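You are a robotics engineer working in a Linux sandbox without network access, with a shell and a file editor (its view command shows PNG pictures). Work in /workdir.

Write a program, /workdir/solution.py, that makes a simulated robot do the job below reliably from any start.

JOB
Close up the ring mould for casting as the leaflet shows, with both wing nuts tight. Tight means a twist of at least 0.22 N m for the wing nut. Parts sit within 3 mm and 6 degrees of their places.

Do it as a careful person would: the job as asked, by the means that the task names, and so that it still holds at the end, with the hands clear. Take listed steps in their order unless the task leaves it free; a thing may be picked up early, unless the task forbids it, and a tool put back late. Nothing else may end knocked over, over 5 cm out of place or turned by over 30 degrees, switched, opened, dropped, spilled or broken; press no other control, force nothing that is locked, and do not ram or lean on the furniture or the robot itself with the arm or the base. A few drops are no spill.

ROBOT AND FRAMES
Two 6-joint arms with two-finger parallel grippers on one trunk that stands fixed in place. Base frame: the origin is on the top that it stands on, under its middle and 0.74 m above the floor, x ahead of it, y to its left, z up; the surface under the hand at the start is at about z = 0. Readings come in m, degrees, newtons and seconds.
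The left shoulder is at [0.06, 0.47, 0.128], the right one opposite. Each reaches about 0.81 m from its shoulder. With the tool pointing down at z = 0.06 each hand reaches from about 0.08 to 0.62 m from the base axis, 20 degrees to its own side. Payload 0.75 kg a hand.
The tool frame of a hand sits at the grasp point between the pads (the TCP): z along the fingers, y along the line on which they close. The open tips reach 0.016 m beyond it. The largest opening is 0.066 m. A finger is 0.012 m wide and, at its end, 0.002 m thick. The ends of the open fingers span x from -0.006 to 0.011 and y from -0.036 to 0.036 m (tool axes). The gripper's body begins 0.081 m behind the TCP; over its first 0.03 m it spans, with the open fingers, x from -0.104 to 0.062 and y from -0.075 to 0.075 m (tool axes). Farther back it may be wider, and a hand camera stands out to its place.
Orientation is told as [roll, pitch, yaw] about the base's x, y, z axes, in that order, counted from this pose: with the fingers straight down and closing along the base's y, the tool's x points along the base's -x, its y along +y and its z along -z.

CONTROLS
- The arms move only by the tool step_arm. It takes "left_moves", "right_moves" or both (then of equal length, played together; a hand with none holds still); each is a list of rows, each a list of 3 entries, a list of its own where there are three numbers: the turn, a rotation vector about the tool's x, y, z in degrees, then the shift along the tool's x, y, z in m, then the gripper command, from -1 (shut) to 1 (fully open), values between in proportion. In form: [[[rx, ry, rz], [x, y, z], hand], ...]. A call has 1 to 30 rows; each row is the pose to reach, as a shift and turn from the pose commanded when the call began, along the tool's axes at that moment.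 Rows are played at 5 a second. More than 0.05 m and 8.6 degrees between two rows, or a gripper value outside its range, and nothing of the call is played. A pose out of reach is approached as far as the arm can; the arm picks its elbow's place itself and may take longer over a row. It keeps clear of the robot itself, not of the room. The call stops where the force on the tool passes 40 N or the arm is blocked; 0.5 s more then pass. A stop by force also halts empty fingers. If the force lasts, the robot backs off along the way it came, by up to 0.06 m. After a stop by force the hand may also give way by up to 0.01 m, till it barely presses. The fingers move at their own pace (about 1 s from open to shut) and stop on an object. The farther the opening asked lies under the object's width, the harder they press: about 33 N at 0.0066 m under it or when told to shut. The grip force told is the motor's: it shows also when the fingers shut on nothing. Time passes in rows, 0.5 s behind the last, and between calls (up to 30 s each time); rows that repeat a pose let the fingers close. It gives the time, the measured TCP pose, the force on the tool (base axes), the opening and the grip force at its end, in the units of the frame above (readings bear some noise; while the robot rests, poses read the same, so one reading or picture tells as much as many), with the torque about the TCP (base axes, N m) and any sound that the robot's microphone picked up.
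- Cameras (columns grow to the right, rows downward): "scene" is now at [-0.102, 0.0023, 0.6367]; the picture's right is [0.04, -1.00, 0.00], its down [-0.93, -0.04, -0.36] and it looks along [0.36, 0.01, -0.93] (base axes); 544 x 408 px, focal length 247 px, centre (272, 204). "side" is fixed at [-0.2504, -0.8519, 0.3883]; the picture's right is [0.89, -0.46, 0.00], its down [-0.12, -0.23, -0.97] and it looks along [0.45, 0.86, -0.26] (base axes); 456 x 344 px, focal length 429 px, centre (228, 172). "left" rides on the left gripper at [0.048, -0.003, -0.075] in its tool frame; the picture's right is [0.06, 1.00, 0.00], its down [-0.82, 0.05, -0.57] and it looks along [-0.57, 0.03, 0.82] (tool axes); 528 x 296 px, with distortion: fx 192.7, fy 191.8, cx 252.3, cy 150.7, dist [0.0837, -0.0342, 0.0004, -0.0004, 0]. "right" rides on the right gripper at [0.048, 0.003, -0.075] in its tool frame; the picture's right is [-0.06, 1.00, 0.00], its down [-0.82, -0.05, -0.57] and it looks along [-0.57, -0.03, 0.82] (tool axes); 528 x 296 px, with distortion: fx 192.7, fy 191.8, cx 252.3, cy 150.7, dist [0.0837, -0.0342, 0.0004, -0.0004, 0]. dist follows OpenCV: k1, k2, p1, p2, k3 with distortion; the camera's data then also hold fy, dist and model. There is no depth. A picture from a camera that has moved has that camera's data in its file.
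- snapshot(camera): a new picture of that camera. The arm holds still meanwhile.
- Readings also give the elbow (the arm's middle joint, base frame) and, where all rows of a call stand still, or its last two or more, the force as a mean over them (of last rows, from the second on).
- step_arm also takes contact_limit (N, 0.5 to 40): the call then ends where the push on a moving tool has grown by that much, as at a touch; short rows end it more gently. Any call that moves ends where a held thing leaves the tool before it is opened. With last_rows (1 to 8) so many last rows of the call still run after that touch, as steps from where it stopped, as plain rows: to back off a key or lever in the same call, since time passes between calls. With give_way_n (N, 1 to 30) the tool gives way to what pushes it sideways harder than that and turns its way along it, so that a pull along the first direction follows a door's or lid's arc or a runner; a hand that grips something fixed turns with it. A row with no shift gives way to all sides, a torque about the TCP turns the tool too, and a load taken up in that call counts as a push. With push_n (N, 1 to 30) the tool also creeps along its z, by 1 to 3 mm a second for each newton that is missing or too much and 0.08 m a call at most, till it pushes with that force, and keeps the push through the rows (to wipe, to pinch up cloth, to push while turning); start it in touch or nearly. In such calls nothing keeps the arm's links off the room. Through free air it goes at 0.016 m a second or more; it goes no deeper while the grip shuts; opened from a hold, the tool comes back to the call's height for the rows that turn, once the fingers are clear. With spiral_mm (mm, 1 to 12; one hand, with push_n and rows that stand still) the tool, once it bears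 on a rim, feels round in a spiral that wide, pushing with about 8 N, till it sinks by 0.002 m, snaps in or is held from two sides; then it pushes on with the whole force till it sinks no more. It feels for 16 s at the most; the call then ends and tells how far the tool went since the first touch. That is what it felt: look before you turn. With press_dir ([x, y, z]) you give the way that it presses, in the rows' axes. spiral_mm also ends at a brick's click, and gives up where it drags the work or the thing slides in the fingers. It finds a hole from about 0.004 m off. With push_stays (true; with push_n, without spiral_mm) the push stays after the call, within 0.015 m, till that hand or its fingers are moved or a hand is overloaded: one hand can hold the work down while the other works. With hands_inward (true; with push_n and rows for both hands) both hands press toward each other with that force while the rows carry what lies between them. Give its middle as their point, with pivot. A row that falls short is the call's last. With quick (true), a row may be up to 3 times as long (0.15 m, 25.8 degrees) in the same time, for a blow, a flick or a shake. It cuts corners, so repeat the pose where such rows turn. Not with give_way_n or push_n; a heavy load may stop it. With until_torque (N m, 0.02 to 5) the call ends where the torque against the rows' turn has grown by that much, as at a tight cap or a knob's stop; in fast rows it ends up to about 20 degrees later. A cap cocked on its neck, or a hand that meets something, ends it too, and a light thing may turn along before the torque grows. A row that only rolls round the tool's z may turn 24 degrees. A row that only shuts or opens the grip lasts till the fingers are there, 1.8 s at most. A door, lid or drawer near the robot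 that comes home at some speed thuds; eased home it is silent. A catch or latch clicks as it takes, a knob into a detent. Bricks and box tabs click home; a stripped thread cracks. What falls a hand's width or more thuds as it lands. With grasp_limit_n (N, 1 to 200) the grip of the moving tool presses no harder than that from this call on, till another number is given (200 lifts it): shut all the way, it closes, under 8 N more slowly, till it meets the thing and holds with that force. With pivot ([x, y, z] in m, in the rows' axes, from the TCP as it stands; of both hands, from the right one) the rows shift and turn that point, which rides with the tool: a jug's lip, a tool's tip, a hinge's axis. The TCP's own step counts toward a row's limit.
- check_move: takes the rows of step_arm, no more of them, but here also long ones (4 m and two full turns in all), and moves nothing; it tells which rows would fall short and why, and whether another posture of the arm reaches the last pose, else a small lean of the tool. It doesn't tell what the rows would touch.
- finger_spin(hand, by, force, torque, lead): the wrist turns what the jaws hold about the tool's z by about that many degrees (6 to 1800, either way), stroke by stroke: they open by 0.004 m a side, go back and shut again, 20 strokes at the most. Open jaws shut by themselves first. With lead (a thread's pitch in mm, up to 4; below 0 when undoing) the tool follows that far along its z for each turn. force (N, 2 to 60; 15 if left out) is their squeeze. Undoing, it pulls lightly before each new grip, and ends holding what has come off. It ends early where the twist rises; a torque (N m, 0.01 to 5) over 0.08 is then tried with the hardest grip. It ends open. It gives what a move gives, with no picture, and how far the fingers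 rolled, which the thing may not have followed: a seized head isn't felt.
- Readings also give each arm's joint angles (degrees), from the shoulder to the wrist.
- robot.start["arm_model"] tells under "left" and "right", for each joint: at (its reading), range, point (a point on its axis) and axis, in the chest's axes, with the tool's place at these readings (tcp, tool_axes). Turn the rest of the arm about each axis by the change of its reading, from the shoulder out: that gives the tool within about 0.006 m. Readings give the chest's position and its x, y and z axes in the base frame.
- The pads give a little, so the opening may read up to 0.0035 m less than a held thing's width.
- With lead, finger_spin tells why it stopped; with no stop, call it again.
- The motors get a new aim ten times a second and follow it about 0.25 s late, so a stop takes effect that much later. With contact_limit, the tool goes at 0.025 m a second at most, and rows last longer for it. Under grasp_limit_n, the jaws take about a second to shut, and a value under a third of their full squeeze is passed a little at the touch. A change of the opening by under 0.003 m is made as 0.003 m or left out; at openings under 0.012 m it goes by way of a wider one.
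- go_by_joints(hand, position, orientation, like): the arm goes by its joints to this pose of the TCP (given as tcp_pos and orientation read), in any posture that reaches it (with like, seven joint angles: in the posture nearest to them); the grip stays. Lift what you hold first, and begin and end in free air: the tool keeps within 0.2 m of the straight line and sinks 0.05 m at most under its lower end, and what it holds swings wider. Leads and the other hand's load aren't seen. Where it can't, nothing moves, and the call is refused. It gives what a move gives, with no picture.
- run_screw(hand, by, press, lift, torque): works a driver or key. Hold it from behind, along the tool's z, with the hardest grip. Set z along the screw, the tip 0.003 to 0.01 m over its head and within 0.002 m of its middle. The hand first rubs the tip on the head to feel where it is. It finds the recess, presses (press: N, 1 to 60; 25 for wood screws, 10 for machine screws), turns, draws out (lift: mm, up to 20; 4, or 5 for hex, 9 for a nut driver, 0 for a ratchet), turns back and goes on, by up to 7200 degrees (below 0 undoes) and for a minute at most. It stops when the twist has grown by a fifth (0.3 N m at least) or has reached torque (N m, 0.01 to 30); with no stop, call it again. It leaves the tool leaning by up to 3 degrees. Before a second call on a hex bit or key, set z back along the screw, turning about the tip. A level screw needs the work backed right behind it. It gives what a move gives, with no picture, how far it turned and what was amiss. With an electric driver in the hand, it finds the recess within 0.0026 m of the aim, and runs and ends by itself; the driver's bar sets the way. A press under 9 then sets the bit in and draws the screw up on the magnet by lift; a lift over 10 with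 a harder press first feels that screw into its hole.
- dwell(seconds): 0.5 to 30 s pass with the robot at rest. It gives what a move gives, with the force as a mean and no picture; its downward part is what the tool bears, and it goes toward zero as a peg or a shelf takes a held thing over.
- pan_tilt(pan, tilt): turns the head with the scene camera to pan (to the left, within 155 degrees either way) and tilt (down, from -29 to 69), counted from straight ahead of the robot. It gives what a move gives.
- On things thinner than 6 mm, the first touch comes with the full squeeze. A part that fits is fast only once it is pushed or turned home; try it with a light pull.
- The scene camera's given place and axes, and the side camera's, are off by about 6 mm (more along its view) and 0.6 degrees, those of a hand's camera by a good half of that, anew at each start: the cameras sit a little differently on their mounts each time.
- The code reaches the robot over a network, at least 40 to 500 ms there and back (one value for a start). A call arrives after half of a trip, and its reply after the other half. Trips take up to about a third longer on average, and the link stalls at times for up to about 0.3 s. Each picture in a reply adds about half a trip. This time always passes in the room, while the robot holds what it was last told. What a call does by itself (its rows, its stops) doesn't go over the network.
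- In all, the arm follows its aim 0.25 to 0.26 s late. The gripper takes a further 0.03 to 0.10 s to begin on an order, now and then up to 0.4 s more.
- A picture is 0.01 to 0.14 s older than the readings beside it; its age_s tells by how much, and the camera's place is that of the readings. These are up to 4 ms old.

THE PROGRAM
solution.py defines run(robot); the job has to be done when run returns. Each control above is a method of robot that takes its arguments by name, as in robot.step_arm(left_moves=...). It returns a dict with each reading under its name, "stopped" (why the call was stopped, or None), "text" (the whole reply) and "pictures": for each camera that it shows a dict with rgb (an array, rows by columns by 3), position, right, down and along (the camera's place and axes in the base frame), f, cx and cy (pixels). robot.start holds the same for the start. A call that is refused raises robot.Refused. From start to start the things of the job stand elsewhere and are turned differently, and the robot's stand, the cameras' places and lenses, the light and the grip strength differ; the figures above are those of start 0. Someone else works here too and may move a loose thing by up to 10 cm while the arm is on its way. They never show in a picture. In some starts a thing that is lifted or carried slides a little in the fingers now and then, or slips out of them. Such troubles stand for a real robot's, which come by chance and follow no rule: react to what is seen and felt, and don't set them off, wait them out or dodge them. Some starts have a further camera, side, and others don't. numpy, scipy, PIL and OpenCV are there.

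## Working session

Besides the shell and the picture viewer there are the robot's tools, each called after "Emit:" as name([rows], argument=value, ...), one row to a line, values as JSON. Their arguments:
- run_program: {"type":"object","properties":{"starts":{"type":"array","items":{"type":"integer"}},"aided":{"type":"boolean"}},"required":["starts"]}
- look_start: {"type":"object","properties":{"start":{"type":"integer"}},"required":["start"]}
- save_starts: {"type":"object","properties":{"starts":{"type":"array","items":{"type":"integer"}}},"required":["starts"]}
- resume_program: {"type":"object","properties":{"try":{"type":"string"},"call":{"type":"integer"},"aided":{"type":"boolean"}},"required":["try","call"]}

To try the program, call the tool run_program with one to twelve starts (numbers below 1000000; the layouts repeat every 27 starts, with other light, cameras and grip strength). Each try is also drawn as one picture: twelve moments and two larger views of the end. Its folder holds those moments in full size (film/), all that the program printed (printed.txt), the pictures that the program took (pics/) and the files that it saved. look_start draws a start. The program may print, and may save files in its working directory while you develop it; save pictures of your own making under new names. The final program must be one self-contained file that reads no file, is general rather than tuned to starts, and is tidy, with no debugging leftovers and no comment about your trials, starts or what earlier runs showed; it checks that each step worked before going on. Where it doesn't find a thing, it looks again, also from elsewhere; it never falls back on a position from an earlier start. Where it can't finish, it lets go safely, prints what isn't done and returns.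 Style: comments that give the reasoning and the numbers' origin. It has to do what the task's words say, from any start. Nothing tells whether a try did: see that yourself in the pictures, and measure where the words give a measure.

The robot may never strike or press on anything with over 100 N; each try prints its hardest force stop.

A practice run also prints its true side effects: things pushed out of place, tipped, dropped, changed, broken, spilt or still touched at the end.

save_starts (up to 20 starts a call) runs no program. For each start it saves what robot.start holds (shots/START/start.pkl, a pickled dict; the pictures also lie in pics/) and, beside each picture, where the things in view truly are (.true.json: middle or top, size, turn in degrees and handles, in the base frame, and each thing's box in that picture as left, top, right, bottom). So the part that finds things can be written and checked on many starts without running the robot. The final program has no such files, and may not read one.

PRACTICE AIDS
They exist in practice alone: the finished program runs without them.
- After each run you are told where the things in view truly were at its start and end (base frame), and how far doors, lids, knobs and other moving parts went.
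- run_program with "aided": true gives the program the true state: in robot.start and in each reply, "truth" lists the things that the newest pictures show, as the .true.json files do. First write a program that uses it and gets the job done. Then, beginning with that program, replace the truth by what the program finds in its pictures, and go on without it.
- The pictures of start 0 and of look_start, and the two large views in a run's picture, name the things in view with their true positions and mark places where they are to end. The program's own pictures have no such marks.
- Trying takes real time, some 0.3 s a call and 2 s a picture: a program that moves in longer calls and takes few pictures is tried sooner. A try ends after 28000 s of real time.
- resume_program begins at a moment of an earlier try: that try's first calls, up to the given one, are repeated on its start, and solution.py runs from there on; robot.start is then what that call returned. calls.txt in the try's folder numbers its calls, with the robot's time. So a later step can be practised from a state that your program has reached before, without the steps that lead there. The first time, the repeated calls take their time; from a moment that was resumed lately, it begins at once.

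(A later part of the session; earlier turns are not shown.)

```bash
cd /workdir && cat src/80_job.py
```

```text
# ---------------------------------------------------------------- taking parts to their seats


class Step(NamedTuple):
    kind: Kind
    places: list  # on the mould (mm)
    rim: float  # the height of the part's foot above the lower half's top face as it meets the seat (mm)
    home: float  # and when it is home
    proof: float  # a close picture's score lies above this with the part in the seat, and below it without


# The leaflet's order. A nut counts as home when it stands on the first turn of its thread.
STEPS = [Step(PIN, DOWEL_HOLES, 0, -12, 0.42),
         Step(CORE, POCKETS, -2.7, -12, 0.85),
         Step(UPPER_HALF, [(0, 0)], 24.5, 0, 0.85),
         Step(BUSH, [(0, 0)], 34, 20, 0.85),
         Step(WASHER, STUDS, 24.5, 13, 0.85),
         Step(NUT, STUDS, 26.5, 24, 0.6)]
STEP_OF = {step.kind: step for step in STEPS}

STROKE = (-90, 90)  # the last joint's angles before and after half a turn of a nut
STUD_TOP = Shape([], [circle(0, 0, 24.6, 2.95, 24)])  # the flat end inside its chamfer
# The seats' chamfers catch a part from 1 to 1.5 mm off, so these aims cover twice that.
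AIMS = [shift(x * MM, y * MM) for x, y in ((0, 0), (0, 0), (1.3, 0), (-1.3, 0), (0, 1.3), (0, -1.3))]


def between_pads(hold, pivot, slide):
    """Covariance of the twist of a held part that may have pivoted (degrees) and slid (mm) between the pads."""
    across = adjoint(inverse(hold) @ PAD)
    return across @ np.diag(np.r_[np.radians([0.6, pivot, 0.6]), np.array([slide, 0.25, slide]) * MM] ** 2) @ across.T


class Fitter(Planner):
    """Picks parts up and puts them down, and checks each move by its readings and pictures."""

    # ---- picking up

    def find_again(self, arm, thing):
        """The thing as a close picture shows it, which also shows whether its neighbours are still the same."""
        def fit_to(guess):
            spin = 4 if len(guess.rest.yaws) > 1 else 0.01
            doubt = leeway(0.05, spin, 3, 0.3) if guess.lies_level else leeway(1.5, 2, 3, 2)
            return close_fit(view, guess, doubt + arm.doubt_at(view, guess.spot), self.obstacles())

        view = arm.look()
        self.look_afresh()
        self.take_in(arm, view)
        again = next(filter(thing.is_much_like, self.loose), None) if thing.lies_level else None
        self.loose = [other for other in self.loose if other is not again and not other.overlaps(thing)]
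        fit = fit_to(again or thing)
        if fit.share < 0.55:  # a kind's rests may be much alike in colour, but not in their edges
            rivals = [(fit_to(guess), guess.rest) for guess in self.guesses
                      if guess.kind is thing.kind and guess.overlaps(thing)]
            rival, rest = max([(fit, thing.rest), *rivals], key=lambda pair: pair[0].share)
            if rival.share > max(0.6, fit.share + 0.2):
                spot = rival.frame @ inverse(rest.frame)
                self.loose.append(Thing(thing.kind, shift(*spot[:2, 3]) @ turn(Z, heading(spot)) @ rest.frame, rest))
                raise Hitch(f"the {thing.kind.name} lies otherwise than it seemed")
        # Where the colours don't bear it out, the edges have to be beyond doubt.
        if fit.share < (0.4 if again else 0.65):
            self.refuted.append(thing)
            raise Hitch(f"the {thing.kind.name} isn't where it was")
        # Of the poses that look the same, the one that the plan was made for.
        frame = min(fit.frame @ thing.kind.likes, key=lambda frame: norm(gap_between(thing.frame, frame)[:3]))
        self.loose.append(Thing(thing.kind, frame, thing.rest, (again or thing).mark))
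        return self.loose[-1]

    def reach_in(self, arm, tool):
        """Brings the open fingers to their grip in short steps, and tells whether nothing stood in their way."""
        for back in (30, 22, 14, 7, 0):
            goal = tool @ shift(z=-back * MM)
            stopped = arm.move(goal, 0.006, rest=1)
            if stopped or (goal[:3, 3] - arm.tool[:3, 3]) @ tool[:3, 2] > 4 * MM:
                return False
        return True

    def pick(self, plan):
        arm, kind = plan.arm, plan.thing.kind
        self.last_place = plan.thing.middle
        arm.opening = plan.opening
        planned = plan.thing.frame @ plan.like @ plan.grip.tool
        try:
            self.go(arm, planned @ BACK)
        except Hitch:
            self.failed.append((arm, planned))
            raise
        thing = self.find_again(arm, plan.thing)
        # The picture shows where the thing is; that it lies level is better known than seen.
        spot = thing.frame @ plan.like
        lying = plan.thing.frame @ plan.like
        level = nudged(lying, gap_between(lying, spot) * [0, 0, 1, 1, 1, 0])
        tools = off_the_table([level @ plan.grip.tool])
        if self.grip_marks(arm, tools, plan.opening, thing)[0] == -np.inf:
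            self.failed.append((arm, tools[0]))
            raise Hitch(f"there is no room for the fingers at the {kind.name}")
        tool = spot @ inverse(level) @ tools[0]
        # The pads give, so that the opening reads up to 3.5 mm less than the part's width.
        gripped = self.reach_in(arm, tool) and -4 * MM < arm.set_opening(0) - plan.grip.width < 2 * MM
        self.loose.remove(thing)
        self.look_afresh()
        if not gripped:
            arm.set_opening(plan.opening)
            arm.move(tool @ BACK, 0.01)
            self.failed.append((arm, tool))
            raise Hitch(f"the fingers missed the {kind.name}")
        # The fingers have pushed the part to their middle.
        hold = inverse(arm.tool) @ spot
        hold[1, 3] -= carry(hold @ plan.grip.tool, PAD[:3, 3])[1]
        self.held, self.carrier = Thing(kind, hold), arm
        self.note_hold(arm, MM if thing.rest is kind.rests[0] else 3 * MM)  # the ends of a fallen part show poorly
        arm.move(LIFT @ arm.tool, 0.01)
        self.check_hold(arm)

    def check_hold(self, arm):
        """Fingers that are told to shut close on nothing once the part has left them."""
        if arm.reply["stopped"]:
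            arm.take_aim()
            arm.set_opening(0)
        if arm.width < 3 * MM:
            kind, self.held, self.last_place = self.held.kind, None, arm.tool[:3, 3]
            raise Hitch(f"the {kind.name} slipped out of the fingers")

    def slid_holds(self, arm, view, way, slides):
        """The held part's poses in the hand had it slid so far this way (base axes), and how each fits the picture."""
        kind, hold = self.held.kind, self.held.frame
        holds = inverse(arm.tool) @ np.array([pose(slide * way) for slide in slides]) @ arm.tool @ hold
        return holds, view.rate(inverse(arm.lens) @ holds, kind.shape.seen_from(carry(inverse(hold), arm.lens[:3, 3])))

    def note_hold(self, arm, doubt):
        """Looks at the gripped part before it is lifted.

        One picture can't tell a shift along the pads from a shift in height. Now the height is known,
        so the picture settles the former; whatever changes later is the latter.
        """
        way, slides = np.cross(arm.tool[:3, 1], Z), around(8 * MM, 0.25 * MM)
        holds, marks = self.slid_holds(arm, arm.look(), way / norm(way), slides)
        self.held.frame = holds[np.argmax(marks - 0.025 * (slides / doubt) ** 2)]

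    def measure_slide(self, arm, view):
        """Corrects the held part's pose in the hand if its weight, or a thread, has drawn it down."""
        slides = np.arange(-1, 12.1, 0.25) * MM
        holds, marks = self.slid_holds(arm, view, -Z, slides)
        # The light on the chamfers changes, which passes for a slide of a millimetre or two.
        far = slides > 2.4 * MM
        if marks[far].max() > marks[slides < 1.1 * MM].max() + 0.05:
            self.held.frame = holds[far][marks[far].argmax()]

    def measure_tilt(self, arm, view):
        """Corrects the held part's pose if it sits askew in the hand. Only the two largest parts show that."""
        kind, hold = self.held.kind, self.held.frame

        def fit_within(pivot, slide, count, **options):
            doubt = between_pads(hold, pivot, slide)
            return locate(view, arm.lens, kind.shape, hold, doubt, trials_near(hold, doubt, count), **options)

        if kind is UPPER_HALF:
            self.held.frame = fit_within(1.5, 0.7, 200).frame
        elif kind is BUSH:  # its few edges are believed only where they leave no doubt
            close, free = fit_within(0.5, 0.3, 50, spread=1, keep=5), fit_within(4, 1.5, 1500, spread=1, keep=5)
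            if free.share >= max(0.9, close.share + 0.2):
                self.held.frame = free.frame

    # ---- putting down

    def above(self, seat, height):
        """The tool's pose that has the held part so high above its seat."""
        return shift(z=height) @ seat.frame @ inverse(self.held.frame)

    def offset(self, arm, seat):
        """From the seat to the held part's foot."""
        return (arm.tool @ self.held.frame)[:3, 3] - seat.frame[:3, 3]

    def aim_at_stud(self, arm, seat):
        """The seat moved to where the stud shows. The upper half, which the arm goes by now, has play on its pins."""
        self.go(arm, self.above(seat, seat.depth + 0.05))
        view = self.sight_mould(arm)
        stud = pose([*seat.frame[:2, 3], self.mould[2, 3]])
        trials = [shift(x, y) @ stud for x, y in lattice(*[around(1.2 * MM, 0.2 * MM)] * 2)]
        fit = locate(view, view.camera, STUD_TOP, stud, leeway(0.01, 0.01, 0.6, 0.01), trials, spread=1,
                     hiders=[solid.moved(arm.tool) for solid in self.held.solids])
        gap = fit.frame[:2, 3] - stud[:2, 3]
        return seat._replace(frame=shift(*gap) @ seat.frame) if fit.share > 0.55 and norm(gap) < 1.6 * MM else seat

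    def line_up(self, arm, seat):
        """Brings the part down to just above the rim. The joints trail the same in steps of the same way."""
        for attempt in range(3):
            for height in (HOVER / MM, 9, 5, 2)[not attempt:]:
                arm.move(self.above(seat, seat.depth + height * MM), 0.004, rest=1)
            miss = norm(self.offset(arm, seat)[:2])
            if miss < 0.8 * MM:
                return
            if miss > 3 * MM and attempt < 2:  # more than friction accounts for
                arm.take_aim()

    def lower(self, arm, seat):
        """Lets the part sink in small steps, and tells whether it got home.

        The arm is a spring of about 2 N a mm, and parts slide in the fingers from 10 N on: so the
        command never gets more than 4.5 mm ahead. A part on its seat's rim is at least 7 mm above home.
        """
        for height in np.linspace(seat.depth, -1.5 * MM, int(seat.depth / (2 * MM)) + 2):
            arm.sink(self.above(seat, height), free=False)
            self.check_hold(arm)
            if self.offset(arm, seat)[2] - height > 2.5 * MM:
                break
        return self.offset(arm, seat)[2] < 4.5 * MM

    def insert(self, arm, seat):
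        """Gets the held part home, aiming a little to each side in turn if the rim stops it. Returns its place."""
        for attempt, aim in enumerate(AIMS):
            self.check_hold(arm)
            view = self.sight_mould(arm)
            if not attempt:  # later on, a part that the rim has tilted would pass for one that has slid
                self.measure_slide(arm, view)
            self.measure_tilt(arm, view)
            aimed = seat._replace(frame=aim @ seat.frame)
            self.line_up(arm, aimed)
            if self.lower(arm, aimed) and (self.held.kind is not NUT or self.start_thread(arm, aimed)):
                return seat._replace(frame=pose(seat.frame[:3, 3]) @ turn(Z, heading(arm.tool @ self.held.frame)))
            arm.move(self.above(seat, seat.depth + HOVER), 0.004, free=False)
        raise Hitch(f"the {self.held.kind.name} doesn't go into its seat")

    def start_thread(self, arm, seat):
        """Gives the nut half a turn, and tells whether the thread then holds it against a light pull."""
        arm.roll(180, until_torque=0.3)
        rolled = arm.tool
        arm.move(shift(z=5 * MM) @ rolled, free=False)
        self.check_hold(arm)
        self.measure_slide(arm, arm.look())
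        holds = self.offset(arm, seat)[2] < 2.5 * MM
        if holds:
            arm.move(rolled, free=False)
        return holds

    def let_go(self, arm):
        arm.move(arm.tool, rest=1, free=False)  # takes the strain out of the arm, which would jerk the part
        arm.set_opening(min(arm.width + RELEASE, WIDEST))
        self.held = None
        arm.move(arm.tool @ BACK, 0.008)

    def fit(self, arm, seat):
        """Puts the held part into its seat on the mould."""
        kind = self.held.kind
        if kind is WASHER:
            seat = self.aim_at_stud(arm, seat)
        if kind is NUT:  # any turn will do for it, so the wrist takes the one from which it can roll on
            spin = heading(rolled_to(arm, self.above(seat, 0), STROKE[0]) @ self.held.frame)
            seat = seat._replace(frame=pose(seat.frame[:3, 3]) @ turn(Z, spin))
        self.go(arm, self.above(seat, seat.depth + HOVER))
        try:
            home = self.insert(arm, seat)
        except Hitch:
            if self.held:
                raise
            home = seat  # it has slipped out right here, and may well have dropped in
        self.let_go(arm)
        self.last_place, self.failed, self.refuted = seat.frame[:3, 3], [], []
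        self.fitted.append(Thing(kind, home.frame if kind is NUT else seat.frame))
        if not self.check_seat(arm, self.fitted[-1]):
            self.fitted.pop()
            raise Hitch(f"the {kind.name} doesn't show in its seat")

    def set_down(self, arm, seat):
        """Puts the held part on the table."""
        kind = self.held.kind
        self.go(arm, self.above(seat, HOVER))
        self.check_hold(arm)
        self.measure_slide(arm, arm.look())
        self.line_up(arm, seat)
        self.lower(arm, seat)
        self.let_go(arm)
        self.loose.append(at_rest(kind, seat.frame))
        self.look_afresh()

    def fit_of(self, arm, thing, doubt):
        """How a fitted part shows in a new picture."""
        view = self.sight_mould(arm)
        hiders = LOWER_HALF.moved(self.mould).solids + solids_of([other for other in self.fitted if other is not thing])
        return locate(view, view.camera, thing.kind.shape, thing.frame, doubt, trials_near(thing.frame, doubt, 200),
                      spread=1, hiders=hiders)

    def check_seat(self, arm, thing):
        """Whether the part shows in its seat, if need be from another side."""
        for spin in (0, 70, -70):
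            if spin:
                arm.opening = WIDEST
                self.go(arm, rolled_to(arm, hand_pose(thing.middle + 0.07 * Z), spin))
            fit = self.fit_of(arm, thing, leeway(0.5, 4 if thing.kind is NUT else 1, 0.5, 0.7))
            if fit.share + fit.mark > STEP_OF[thing.kind].proof:
                return True
        return False
```

```bash
cd /workdir && ls src && wc -l src/* && sed -n 1,520p solution.py
```

```text
00_head.py
10_geometry.py
20_parts.py
30_view.py
40_chain.py
45_hand.py
50_arm.py
55_room.py
60_finding.py
70_bench.py
75_planning.py
80_job.py
85_nuts.py
90_run.py
    23 src/00_head.py
   211 src/10_geometry.py
   201 src/20_parts.py
   198 src/30_view.py
    51 src/40_chain.py
    48 src/45_hand.py
   215 src/50_arm.py
   112 src/55_room.py
   212 src/60_finding.py
   236 src/70_bench.py
   166 src/75_planning.py
   293 src/80_job.py
   159 src/85_nuts.py
    11 src/90_run.py
  2136 total
"""Closes up the ring mould as its leaflet shows, and draws both wing nuts tight.

The order is: two dowel pins, four slot cores, the upper half, the pouring bush, two washers, two wing nuts.

- The arms' readings are off by millimetres and degrees, which is more than the seats forgive. So each
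  arm learns its own errors from its pictures of the bolted lower half, and adds one before each fit.
- The parts are found by their colours on the mat, and placed by their edges in a close picture.
- For each part, the arm and the grip are chosen that have room both where it lies and at its seat.
  If there are none, the part is first put down where there is room, or a neighbour is moved.
- A grip is checked by the fingers' opening, a fit by the depth reached and by a picture, a started
  thread by a light pull, a tight nut by its twist and its height.
- After a hitch (a part has been moved, has slipped or doesn't go in) it is looked for and taken anew.
"""

import itertools
from typing import NamedTuple

import cv2
import numpy as np
from numpy.linalg import norm
from scipy.linalg import block_diag
from scipy.ndimage import distance_transform_edt, gaussian_filter1d
from scipy.spatial.transform import Rotation


# ---------------------------------------------------------------- rigid poses
# A pose is a 4 x 4 matrix. Lengths are in m; angles are in degrees unless they belong to a
# twist (rotation vector and shift, six numbers) or to a vector of joint angles.

MM = 1e-3
X, Y, Z = np.eye(3)
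FINGERS_DOWN = np.diag([-1.0, 1.0, -1.0])  # the tool's axes at orientation [0, 0, 0]


def pose(place=(0, 0, 0), axes=None):
    out = np.eye(4)
    out[:3, 3] = place
    if axes is not None:
        out[:3, :3] = axes
    return out


def shift(x=0.0, y=0.0, z=0.0):
    return pose((x, y, z))


def turn(axis, degrees):
    return pose(axes=cv2.Rodrigues(np.asarray(axis, float) * np.radians(degrees))[0])


def inverse(frame):
    return pose(-frame[:3, :3].T @ frame[:3, 3], frame[:3, :3].T)


def from_twist(twist):
    return pose(twist[3:], cv2.Rodrigues(np.array(twist[:3], float))[0])


def to_twist(frame):
    return np.r_[Rotation.from_matrix(frame[:3, :3]).as_rotvec(), frame[:3, 3]]


def adjoint(frame):
    """The matrix that carries a twist from this frame's axes and origin to its parent's."""
    axes = frame[:3, :3]
    return np.block([[axes, np.zeros((3, 3))], [np.cross(frame[:3, 3], axes.T).T, axes]])


def gap_between(start, end):
    """The turn and the shift that lead from one pose to another, in the base's axes."""
    return np.r_[Rotation.from_matrix(end[:3, :3] @ start[:3, :3].T).as_rotvec(), end[:3, 3] - start[:3, 3]]


def nudged(frame, twist):
    """The pose turned about its own origin and shifted, both in the base's axes."""
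    return pose(frame[:3, 3] + twist[3:], from_twist(twist)[:3, :3] @ frame[:3, :3])


def carry(frame, points):
    return np.asarray(points, float) @ frame[:3, :3].T + frame[:3, 3]


def squared_up(axes):
    u, _, vt = np.linalg.svd(axes)
    return u @ vt


def hand_pose(place, yaw=0.0, pitch=0.0, roll=0.0):
    """A tool pose, leaning about its own y and x before it is yawed."""
    return pose(place, Rotation.from_euler("xyz", [roll, pitch, yaw], degrees=True).as_matrix() @ FINGERS_DOWN)


def heading(frame):
    return np.degrees(np.arctan2(frame[1, 0], frame[0, 0]))


def angle_between(a, b):
    return np.degrees(np.arctan2(norm(np.cross(a, b)), np.dot(a, b)))


def lattice(*axes):
    return np.stack(np.meshgrid(*axes, indexing="ij"), -1).reshape(-1, len(axes))


def around(reach, step):
    count = int(round(reach / step))
    return np.arange(-count, count + 1) * step


# ---------------------------------------------------------------- solids and their edges
# Every thing is a few boxes and cylinders. They tell which edges a camera can see, which pixels
# the thing covers and how far the hand is from it. An edge sample is a point and a direction.


def line(start, end, count, margin=0.08):
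    start, end = np.asarray(start, float), np.asarray(end, float)
    along = np.linspace(margin, 1 - margin, count)[:, None]
    return np.c_[start + (end - start) * along, np.tile((end - start) / norm(end - start), (count, 1))]


def circle(x, y, z, radius, count=20):
    """Edge samples of a level circle, given in mm."""
    a = np.arange(count) * 2 * np.pi / count
    return np.c_[(x + radius * np.cos(a)) * MM, (y + radius * np.sin(a)) * MM, np.full(count, z * MM),
                 -np.sin(a), np.cos(a), np.zeros(count)]


def rectangle(x, y, z, length, width, step=4.0):
    """Edge samples of a level rectangle, given in mm."""
    corners = np.array([(x + a * length / 2, y + b * width / 2, z) for a, b in ((-1, -1), (1, -1), (1, 1), (-1, 1))])
    return np.vstack([line(a * MM, b * MM, max(3, int(norm(b - a) / step)))
                      for a, b in zip(corners, np.roll(corners, -1, 0))])


def carry_edges(frame, edges):
    return np.c_[carry(frame, edges[:, :3]), edges[:, 3:] @ frame[:3, :3].T]


class Solid:
    """A box, or a cylinder along its z, by its middle's pose and its half sizes."""

    def __init__(self, frame, half, is_round):
        self.frame, self.half, self.is_round = frame, np.asarray(half, float), is_round

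    def moved(self, frame):
        return Solid(frame @ self.frame, self.half, self.is_round)

    def local(self, points):
        return (points - self.frame[:3, 3]) @ self.frame[:3, :3]

    def distance(self, points):
        """Signed distance of points from the surface."""
        p = np.abs(self.local(points))
        if self.is_round:
            out = np.stack([np.hypot(p[..., 0], p[..., 1]) - self.half[0], p[..., 2] - self.half[2]], -1)
        else:
            out = p - self.half
        return norm(np.maximum(out, 0), axis=-1) + np.minimum(out.max(-1), 0)

    def hides(self, points, eye, grow=-0.25 * MM):
        """Whether the solid, grown a little, lies between the eye and each point."""
        start = self.local(eye)
        way = self.local(points) - start
        way = np.where(np.abs(way) < 1e-9, 1e-9, way)
        half = self.half + grow
        low, high = (-half - start) / way, (half - start) / way
        enter, leave = np.minimum(low, high).max(1), np.maximum(low, high).min(1)
        if self.is_round:
            a, b = (way[:, :2] ** 2).sum(1), way[:, :2] @ start[:2]
            root = np.sqrt(np.maximum(b * b - a * (start[:2] @ start[:2] - half[0] ** 2), 0))
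            enter, leave = np.maximum(enter, (-b - root) / a), np.minimum(leave, (-b + root) / a)
        return np.maximum(enter, 0) < np.minimum(leave, 1)

    def flanks(self, eye, count=6):
        """The upright edges: a box's four corners, or a cylinder's two outlines as the eye sees them."""
        if self.is_round:
            x, y, _ = self.local(eye)
            spread = np.arccos(min(1.0, self.half[0] / max(np.hypot(x, y), 1e-9)))
            feet = [self.half[0] * np.array([np.cos(a), np.sin(a)]) for a in np.arctan2(y, x) + [-spread, spread]]
        else:
            feet = lattice([-1, 1], [-1, 1]) * self.half[:2]
        return carry_edges(self.frame, np.vstack([line([*f, -self.half[2]], [*f, self.half[2]], count, 0.15)
                                                  for f in feet]))


def block(x, y, length, width, bottom, top):
    """An upright box, given in mm."""
    middle, size = np.array([[x, y, (bottom + top) / 2], [length, width, top - bottom]]) * MM
    return Solid(pose(middle), size / 2, False)


def rod(x, y, radius, bottom, top):
    """An upright cylinder, given in mm."""
    middle, half = np.array([[x, y, (bottom + top) / 2], [radius, radius, (top - bottom) / 2]]) * MM
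    return Solid(pose(middle), half, True)


def limb(start, end, radius):
    """A cylinder between two points, longer by its radius at either end."""
    way = (end - start) / norm(end - start)
    axes = Rotation.align_vectors([way], [Z])[0].as_matrix()
    return Solid(pose((start + end) / 2, axes), [radius, radius, norm(end - start) / 2 + radius], True)


def skin(solids, step):
    """Points spread over the solids' surfaces."""
    clouds = []
    for solid in solids:
        points = lattice(*[np.linspace(-1, 1, int(2 * half / step) + 2) for half in solid.half])
        points = points[np.abs(points).max(1) == 1]
        if solid.is_round:
            points[:, :2] *= (np.abs(points[:, :2]).max(1) / np.maximum(np.hypot(*points[:, :2].T), 1e-9))[:, None]
        clouds.append(carry(solid.frame, points * solid.half))
    return np.vstack(clouds)


class Shape:
    """Solids, the sharp edges on them, and those solids whose flanks show as edges too."""

    def __init__(self, solids, edges, flanked=()):
        self.solids, self.edges, self.flanked = list(solids), np.vstack(edges), list(flanked)

    def moved(self, frame):
        return Shape([s.moved(frame) for s in self.solids], [carry_edges(frame, self.edges)],
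                     [s.moved(frame) for s in self.flanked])

    def __add__(self, other):
        return Shape(self.solids + other.solids, [self.edges, other.edges], self.flanked + other.flanked)

    def seen_from(self, eye):
        edges = np.vstack([self.edges] + [s.flanks(eye) for s in self.flanked])
        for solid in self.solids:
            edges = edges[~solid.hides(edges[:, :3], eye)]
        return edges


# ---------------------------------------------------------------- the parts
# Sizes in mm, measured from close pictures. A part's frame lies in the middle of its foot, z up.
# The mould's frame lies in the middle of the lower half's top face, y along its length.

MOULD_TOP = 24 * MM  # above the table
PLATE = 13 * MM  # the upper half's thickness
DOWEL_HOLES = [(37, 79), (-37, -79)]
POCKETS = [(x, y) for y in (35, -35) for x in (28, -28)]
STUDS = [(0, 79), (0, -79)]

LOWER_HALF = Shape(
    [block(0, 0, 106, 192, -24, -3), block(0, 0, 30, 250, -24, -12)] + [rod(x, y, 4, 0, 24.5) for x, y in STUDS],
    [rectangle(0, 0, 0, 106, 192, 5)] + [circle(x, y, 0, 4.9, 16) for x, y in DOWEL_HOLES]
    + [rectangle(x, y, -2.7, 16.5, 38.4) for x, y in POCKETS])

PAD = shift(2 * MM, 0, 13.5 * MM)  # the spot on the finger tips that grips, in the tool's frame


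class Grip(NamedTuple):
    tool: np.ndarray  # in the part's frame
    width: float
    cost: float
    seats: bool  # whether the part can be fitted in this grip, or only be moved on the table


def grips(height, width, leans, spin=0, cost=0.0, seats=True, deeper=0.0):
    """Grips across the part at this height (mm), the hand leaning about the line on which it closes."""
    return [Grip(hand_pose((0, 0, height * MM), spin, lean) @ shift(z=deeper * MM) @ inverse(PAD), width * MM,
                 cost + abs(lean) / 15, seats) for lean in leans]


def end_grips(length, spins=(90,)):
    """Grips from end to end of a part that has fallen over, for when it lies against a wall."""
    middle, tool = shift(z=length / 2 * MM), pose(axes=FINGERS_DOWN) @ inverse(PAD)
    return [Grip(middle @ turn(Z, spin) @ turn(X, way) @ tool, length * MM, 7, False)
            for spin in spins for way in (90, -90)]


class Rest:
    """A way in which a thing lies on the table, and how it then looks.

    Flanks of metal mirror the mat; only what faces up shows its own colour. So `face` holds points
    on the thing as seen from above, and `surround` points just beside it and in its bore.
    """

    def __init__(self, shape, frame, period, bore):
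        self.shape, self.frame = shape, frame
        solids = [solid.moved(frame) for solid in shape.solids]
        self.size = 2 * np.abs(skin(solids, 0.01)[:, :2]).max()
        cell = max(0.5 * MM, self.size / 90)
        points = skin(solids, 0.6 * cell)
        middle = int(self.size / 2 / cell) + 12
        tops = np.zeros((2 * middle + 1,) * 2)
        np.maximum.at(tops, tuple((np.round(points[:, :2] / cell).astype(int) + middle).T), points[:, 2] + 1e-6)
        spots = lattice(*[(np.arange(len(tops)) - middle) * cell] * 2)
        covered = (tops > 0) & (norm(spots, axis=1) >= bore * MM).reshape(tops.shape)
        outside, nearest = distance_transform_edt(~covered, return_indices=True)
        spots = np.c_[spots, tops[tuple(nearest)].ravel()]
        low = spots[:, 2] < 0.07  # what is higher may be seen against the wall
        draw = np.random.default_rng(0).permutation
        self.face = draw(spots[low & (distance_transform_edt(covered).ravel() > 2.2)])[:90]
        self.surround = draw(spots[low & ((outside > 2.5) & (outside < 7)).ravel()])[:90]
        self.step = min(4 * cell, 0.01)  # of the search
        self.yaws = np.arange(0, period, 12 if self.size < 0.1 else 6) if period else [0]


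def tipped(axis, middle, height, degrees=90):
    """The pose of a part that has fallen over about this axis, by its middle's height before and after (mm)."""
    return shift(z=height * MM) @ turn(axis, degrees) @ shift(z=-middle * MM)


class Kind:
    """A sort of thing: its shape and looks, the turns that leave it as it was, and the ways to grip it.

    `period` is the turn about z after which it looks the same (0 if it is round). `fallen` are its
    poses on its side, and `profile` the further edges that show then.
    """

    def __init__(self, name, count, tone, shape, height, period,
                 two_ended=False, bore=0, fallen=(), profile=(), ways=()):
        self.name, self.count, self.tone, self.shape, self.height = name, count, tone, shape, height * MM
        step = max(solid.half.max() for solid in shape.solids) / 4
        self.skin = skin(shape.solids, step)
        shrunk = [Solid(s.frame, np.maximum(s.half - 3 * MM, 0.5 * MM), s.is_round) for s in shape.solids]
        self.pith = skin(shrunk, step)  # points well inside, where no other thing can be
        self.spins = np.array([turn(Z, angle) for angle in range(0, 360, period or 15)])
        upended = shift(z=self.height) @ turn(X, 180) @ self.spins
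        self.likes = np.vstack([self.spins, upended]) if two_ended else self.spins
        self.rests = [Rest(shape, np.eye(4), period, bore)]
        on_its_side = Shape(shape.solids, [shape.edges, *profile], shape.flanked)
        self.rests += [Rest(on_its_side, frame, 180 if two_ended else 360, 0) for frame in fallen]
        self.grips = sorted(ways, key=lambda grip: grip.cost)


LEANS = (0, -15, 15, -25, 25, -33, 33, -40, 40, -48, 48, -55, 55)
ACROSS = (-60, 60, -70, 70, -90, 90)  # for a part on its side, to move it where it can be taken by its end
PIN = Kind("dowel pin", 2, "light",
           Shape([rod(0, 0, 5, 0.5, 31.5)], [circle(0, 0, z, 3.6, 20) for z in (0, 32)], [rod(0, 0, 5, 2, 30)]),
           32, 0, two_ended=True, fallen=[tipped(Y, 16, 5)],
           # A hand that leans far takes the pin higher up, or a finger's corner would meet the mould first.
           ways=grips(18, 10, LEANS[:9]) + grips(23, 10, LEANS[9:])
           + grips(16, 10, ACROSS, seats=False) + end_grips(32))
CORE = Kind("slot core", 4, "warm",
            Shape([block(0, 0, 15, 37, 0.5, 28.5)], [rectangle(0, 0, z, 13.3, 35.2, 3) for z in (0, 29)],
                  [block(0, 0, 16, 38, 2, 27)]),
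            29, 180, two_ended=True, fallen=[tipped(Y, 14.5, 8), tipped(X, 14.5, 19)],
            ways=grips(18, 16, LEANS, 90) + grips(18, 38, LEANS, 0, 1.5)
            + grips(14.5, 16, ACROSS, 90, seats=False) + grips(14.5, 38, ACROSS, seats=False)
            + end_grips(29, (90, 70, 110, 0, -20, 20)))
UPPER_HALF = Kind("upper half", 1, "light", Shape(
    [block(0, 0, 106, 192, 0, 13), rod(0, 0, 18, 0, 34)],
    [rectangle(0, 0, 13, 106, 192, 5), circle(0, 0, 34, 18), circle(0, 0, 34, 8.4)]
    + [circle(x, y, 13, 5.25, 12) for x, y in DOWEL_HOLES] + [circle(x, y, 13, 4.5, 12) for x, y in STUDS]
    + [rectangle(x, y, 13, 16.8, 38.8) for x, y in POCKETS]),
    34, 180, ways=[grip for spin in (90, 0, 45, 135) for grip in grips(19, 36, [0], spin, abs(spin - 90) / 90)])
BUSH = Kind("pouring bush", 1, "dark",
            Shape([rod(0, 0, 16, 13, 40), rod(0, 0, 8, 0, 13)],
                  [circle(0, 0, z, r, n) for z, r, n in ((40, 16, 24), (40, 13.3, 24), (13, 16, 24), (0, 8, 12))],
                  [rod(0, 0, 16, 14, 40), rod(0, 0, 8, 0, 12)]),
            # It lies on its cup, or on the edges of both cup and spigot.
            40, 0, fallen=[tipped(Y, 20, 16), tipped(Y, 20, 17.3, 57)],
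            ways=grips(26, 32, LEANS) + grips(26, 32, ACROSS, seats=False) + end_grips(40))
WASHER = Kind("washer", 2, "dark",
              Shape([rod(0, 0, 12, 0, 5)], [circle(0, 0, z, r, n) for z in (0, 5) for r, n in ((12.1, 24), (4.5, 12))]),
              5, 0, two_ended=True, bore=5, ways=grips(3, 24, LEANS))
# Each wing is a round lobe on a web; the upper rim of the lobe shines.
WINGS = [shift(side * 14.2 * MM, 0, 14.7 * MM) @ turn(X, 90) for side in (1, -1)]
# Gripped square to the wings, the hub reads 1.2 mm wider and rolls off by an eighth of a half turn.
# So the fingers take it where it is narrowest, and on the side where they drive the wings when tightening.
HUB_FLATS = -22.5
ON_A_WING = 18  # a nut that has fallen over rolls so far, till one wing touches the table
TURNING = Grip(hand_pose((0, 0, 5 * MM), HUB_FLATS) @ shift(-0.5 * MM, 0, -PAD[2, 3]), 16 * MM, 0, True)
WING_SLOPES = np.array([[(9, 1.9, 1.5), (18.8, 1.9, 10.5)], [(6.3, 1.9, 10), (9, 1.9, 17.5)]]) * MM
NUT = Kind("wing nut", 2, "light",
           Shape([rod(0, 0, 8, 0, 11), block(0, 0, 26, 3.8, 5, 11)]
                 + [rod(0, 0, 6.3, -1.9, 1.9).moved(wing) for wing in WINGS],
                 [circle(0, 0, 11, 7.5), circle(0, 0, 11, 3.9, 12)]
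                 + [carry_edges(wing, circle(0, 0, z, 6.3, 24)[3:10]) for wing in WINGS for z in (-1.9, 1.9)]),
           21, 180, bore=3.5, fallen=[tipped(X, 10.5, 8) @ turn(Z, roll) for roll in (-ON_A_WING, ON_A_WING)],
           profile=[line(*ends * [x, y, 1], 6) for x in (1, -1) for y in (1, -1) for ends in WING_SLOPES]
           + [circle(0, 0, 0, 7.5)],
           ways=[TURNING] + grips(5, 16, LEANS[1:], HUB_FLATS, 1, seats=False)
           + grips(5, 16, LEANS, -HUB_FLATS, 1, seats=False) + grips(14, 41, LEANS, 90, 3, seats=False)
           + [grip for roll in (-ON_A_WING, ON_A_WING)
              for grip in grips(14.7, 39, (-55, 55, *ACROSS), 90 + roll, 3, seats=False, deeper=3.5)])

# What has to stay where it is. The leaflet leans back on its stand.
HOLDER = Kind("dowel holder", 1, "warm", Shape([block(0, 0, 50, 170, 0, 16)], [rectangle(0, 0, 16, 50, 170)]), 16, 180)
INGOT = Kind("ingot", 2, "light", Shape([block(0, 0, 46, 176, 0, 32)], [rectangle(0, 0, 32, 38, 166)]), 32, 180)
SHEET = shift(-0.072) @ turn(Y, -62) @ shift(0.149)
LEAFLET = Kind("leaflet", 1, "light",
               Shape([block(0, 0, 298, 420, -6, 0)], [rectangle(0, 0, 0, 298, 420, 12)]).moved(SHEET), 265, 360)
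LEAFLET.rests[0].yaws = around(45, 3)  # it faces the robot

PARTS = [UPPER_HALF, CORE, BUSH, NUT, WASHER, PIN]  # the large ones first
OTHERS = [LEAFLET, HOLDER, INGOT]


class Thing:
    """Something that has been seen: its pose, which of its kind's rests that is, and how sure (0 to 1) it is."""

    def __init__(self, kind, frame, rest=None, mark=1.0):
        self.kind, self.frame, self.rest, self.mark = kind, frame, rest or kind.rests[0], mark

    @property
    def solids(self):
        return [solid.moved(self.frame) for solid in self.kind.shape.solids]

    @property
    def middle(self):
        return carry(self.frame, Z * self.kind.height / 2)

    @property
    def spot(self):
        """The frame on the table in which it has its rest."""
        return self.frame @ inverse(self.rest.frame)

    @property
    def lies_level(self):
        return angle_between(self.spot[:3, 2], Z) < 1

    def is_much_like(self, other, reach=0.01):
        return other.rest is self.rest and norm(other.middle - self.middle) < reach

    def overlaps(self, other):
        if norm(self.middle - other.middle) > (self.rest.size + other.rest.size) * 0.7:
            return False
        return any(solid.distance(carry(a.frame, a.kind.pith)).min() < 0
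                   for a, b in ((self, other), (other, self)) for solid in b.solids)


def at_rest(kind, frame):
    """The thing that lies on the table in this pose."""
    things = [Thing(kind, frame @ like, rest) for rest in kind.rests for like in kind.likes]
    return max(things, key=lambda thing: thing.spot[2, 2])


def solids_of(things):
    return [solid for thing in things for solid in thing.solids]


# ---------------------------------------------------------------- pictures

TWIST_STEPS = [from_twist(row * 1e-5) for row in np.eye(6)]  # for numerical derivatives


class View:
    """A picture with its lens and the camera's pose (x right, y down, z along the view)."""

    def __init__(self, picture):
        self.rgb = picture["rgb"].astype(np.float32)
        self.height, self.width = self.rgb.shape[:2]
        self.camera = pose(picture["position"], squared_up(np.c_[picture["right"], picture["down"], picture["along"]]))
        self.focal = np.array([picture["f"], picture.get("fy", picture["f"])])
        self.centre = np.array([picture["cx"], picture["cy"]])
        self.bend = np.array(picture.get("dist", np.zeros(5)), float)
        self.blind = np.zeros((self.height, self.width), np.float32)  # 1 where the robot is in the way
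        self._evidence = {}

    def project(self, points):
        """Pixels of points in the camera's frame."""
        depth = np.maximum(points[..., 2], 1e-3)
        x, y = points[..., 0] / depth, points[..., 1] / depth
        r2 = np.minimum(x * x + y * y, 2.6)  # beyond the picture's corners the polynomial folds back
        k1, k2, p1, p2, _ = self.bend
        scale = 1 + k1 * r2 + k2 * r2 * r2
        return np.stack([x * scale + 2 * p1 * x * y + p2 * (r2 + 2 * x * x),
                         y * scale + 2 * p2 * x * y + p1 * (r2 + 2 * y * y)], -1) * self.focal + self.centre

    def pixels(self, points):
        """Pixels of points in the base frame."""
        return self.project(carry(inverse(self.camera), points))

    def on_level(self, pixels, height):
        """Where the rays of these pixels meet a level plane."""
        pixels = np.asarray(pixels, float).reshape(-1, 2)
        rays = np.c_[(pixels - self.centre) / self.focal, np.ones(len(pixels))]
        for _ in range(10):
            rays[:, :2] += (pixels - self.project(rays)) / self.focal
        rays = rays @ self.camera[:3, :3].T
        return self.camera[:3, 3] + rays * ((height - self.camera[2, 3]) / rays[:, 2])[:, None]

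    def sample(self, pixels, image=None):
        """Interpolated values at an array (rows, columns, 2) of pixels."""
        return cv2.remap(self.rgb if image is None else image, pixels.astype(np.float32), None, cv2.INTER_LINEAR,
                         borderMode=cv2.BORDER_REPLICATE)

    def shows(self, pixels):
        """Whether the pixels lie in the picture and off the robot."""
        u, v = np.round(np.clip(pixels, -1e4, 1e4)).astype(int).T
        inside = (u > 2) & (u < self.width - 3) & (v > 2) & (v < self.height - 3)
        return (inside & (self.blind[np.clip(v, 0, self.height - 1), np.clip(u, 0, self.width - 1)] < 0.5)).T

    def evidence(self, spread):
        """For eight directions, how clearly (0 to 1) such an edge passes within `spread` pixels."""
        if spread not in self._evidence:
            smooth = cv2.GaussianBlur(self.rgb, (0, 0), 0.8)
            gx, gy = cv2.Sobel(smooth, -1, 1, 0) / 8, cv2.Sobel(smooth, -1, 0, 1) / 8
            xx, xy, yy = (gx * gx).sum(2), (gx * gy).sum(2), (gy * gy).sum(2)
            maps = []
            for a in np.arange(8) * np.pi / 8:
                c, s = np.cos(a), np.sin(a)
                across = np.sqrt(np.maximum(c * c * xx + 2 * c * s * xy + s * s * yy, 0))
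                along = np.sqrt(np.maximum(s * s * xx - 2 * c * s * xy + c * c * yy, 0))
                # The grain gives about 1.5 grey levels a pixel; a faint true edge about 6.
                slope = np.maximum(across - 1.5 * along - 1.5, 0)
                strength = (slope / (slope + 6)).astype(np.float32)
                if spread:
                    disc = cv2.getStructuringElement(cv2.MORPH_ELLIPSE, (2 * spread + 1,) * 2)
                    strength = cv2.GaussianBlur(cv2.dilate(strength, disc), (0, 0), spread / 2)
                maps.append(strength)
            self._evidence[spread] = np.array(maps, np.float16)
        return self._evidence[spread]

    def rate(self, frames, edges, spread=0, par=0.3):
        """How well the edges fit the picture at each of these poses in the camera's frame.

        Hidden samples count as `par`, which is taken off, so that they are neither gain nor loss.
        """
        marks = []
        for chunk in np.array_split(np.asarray(frames), 1 + len(frames) * len(edges) // 300000):
            turned = chunk[:, :3, :3].transpose(0, 2, 1)
            points, ways = edges[:, :3] @ turned + chunk[:, None, :3, 3], edges[:, 3:] @ turned
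            pixels = self.project(points)
```

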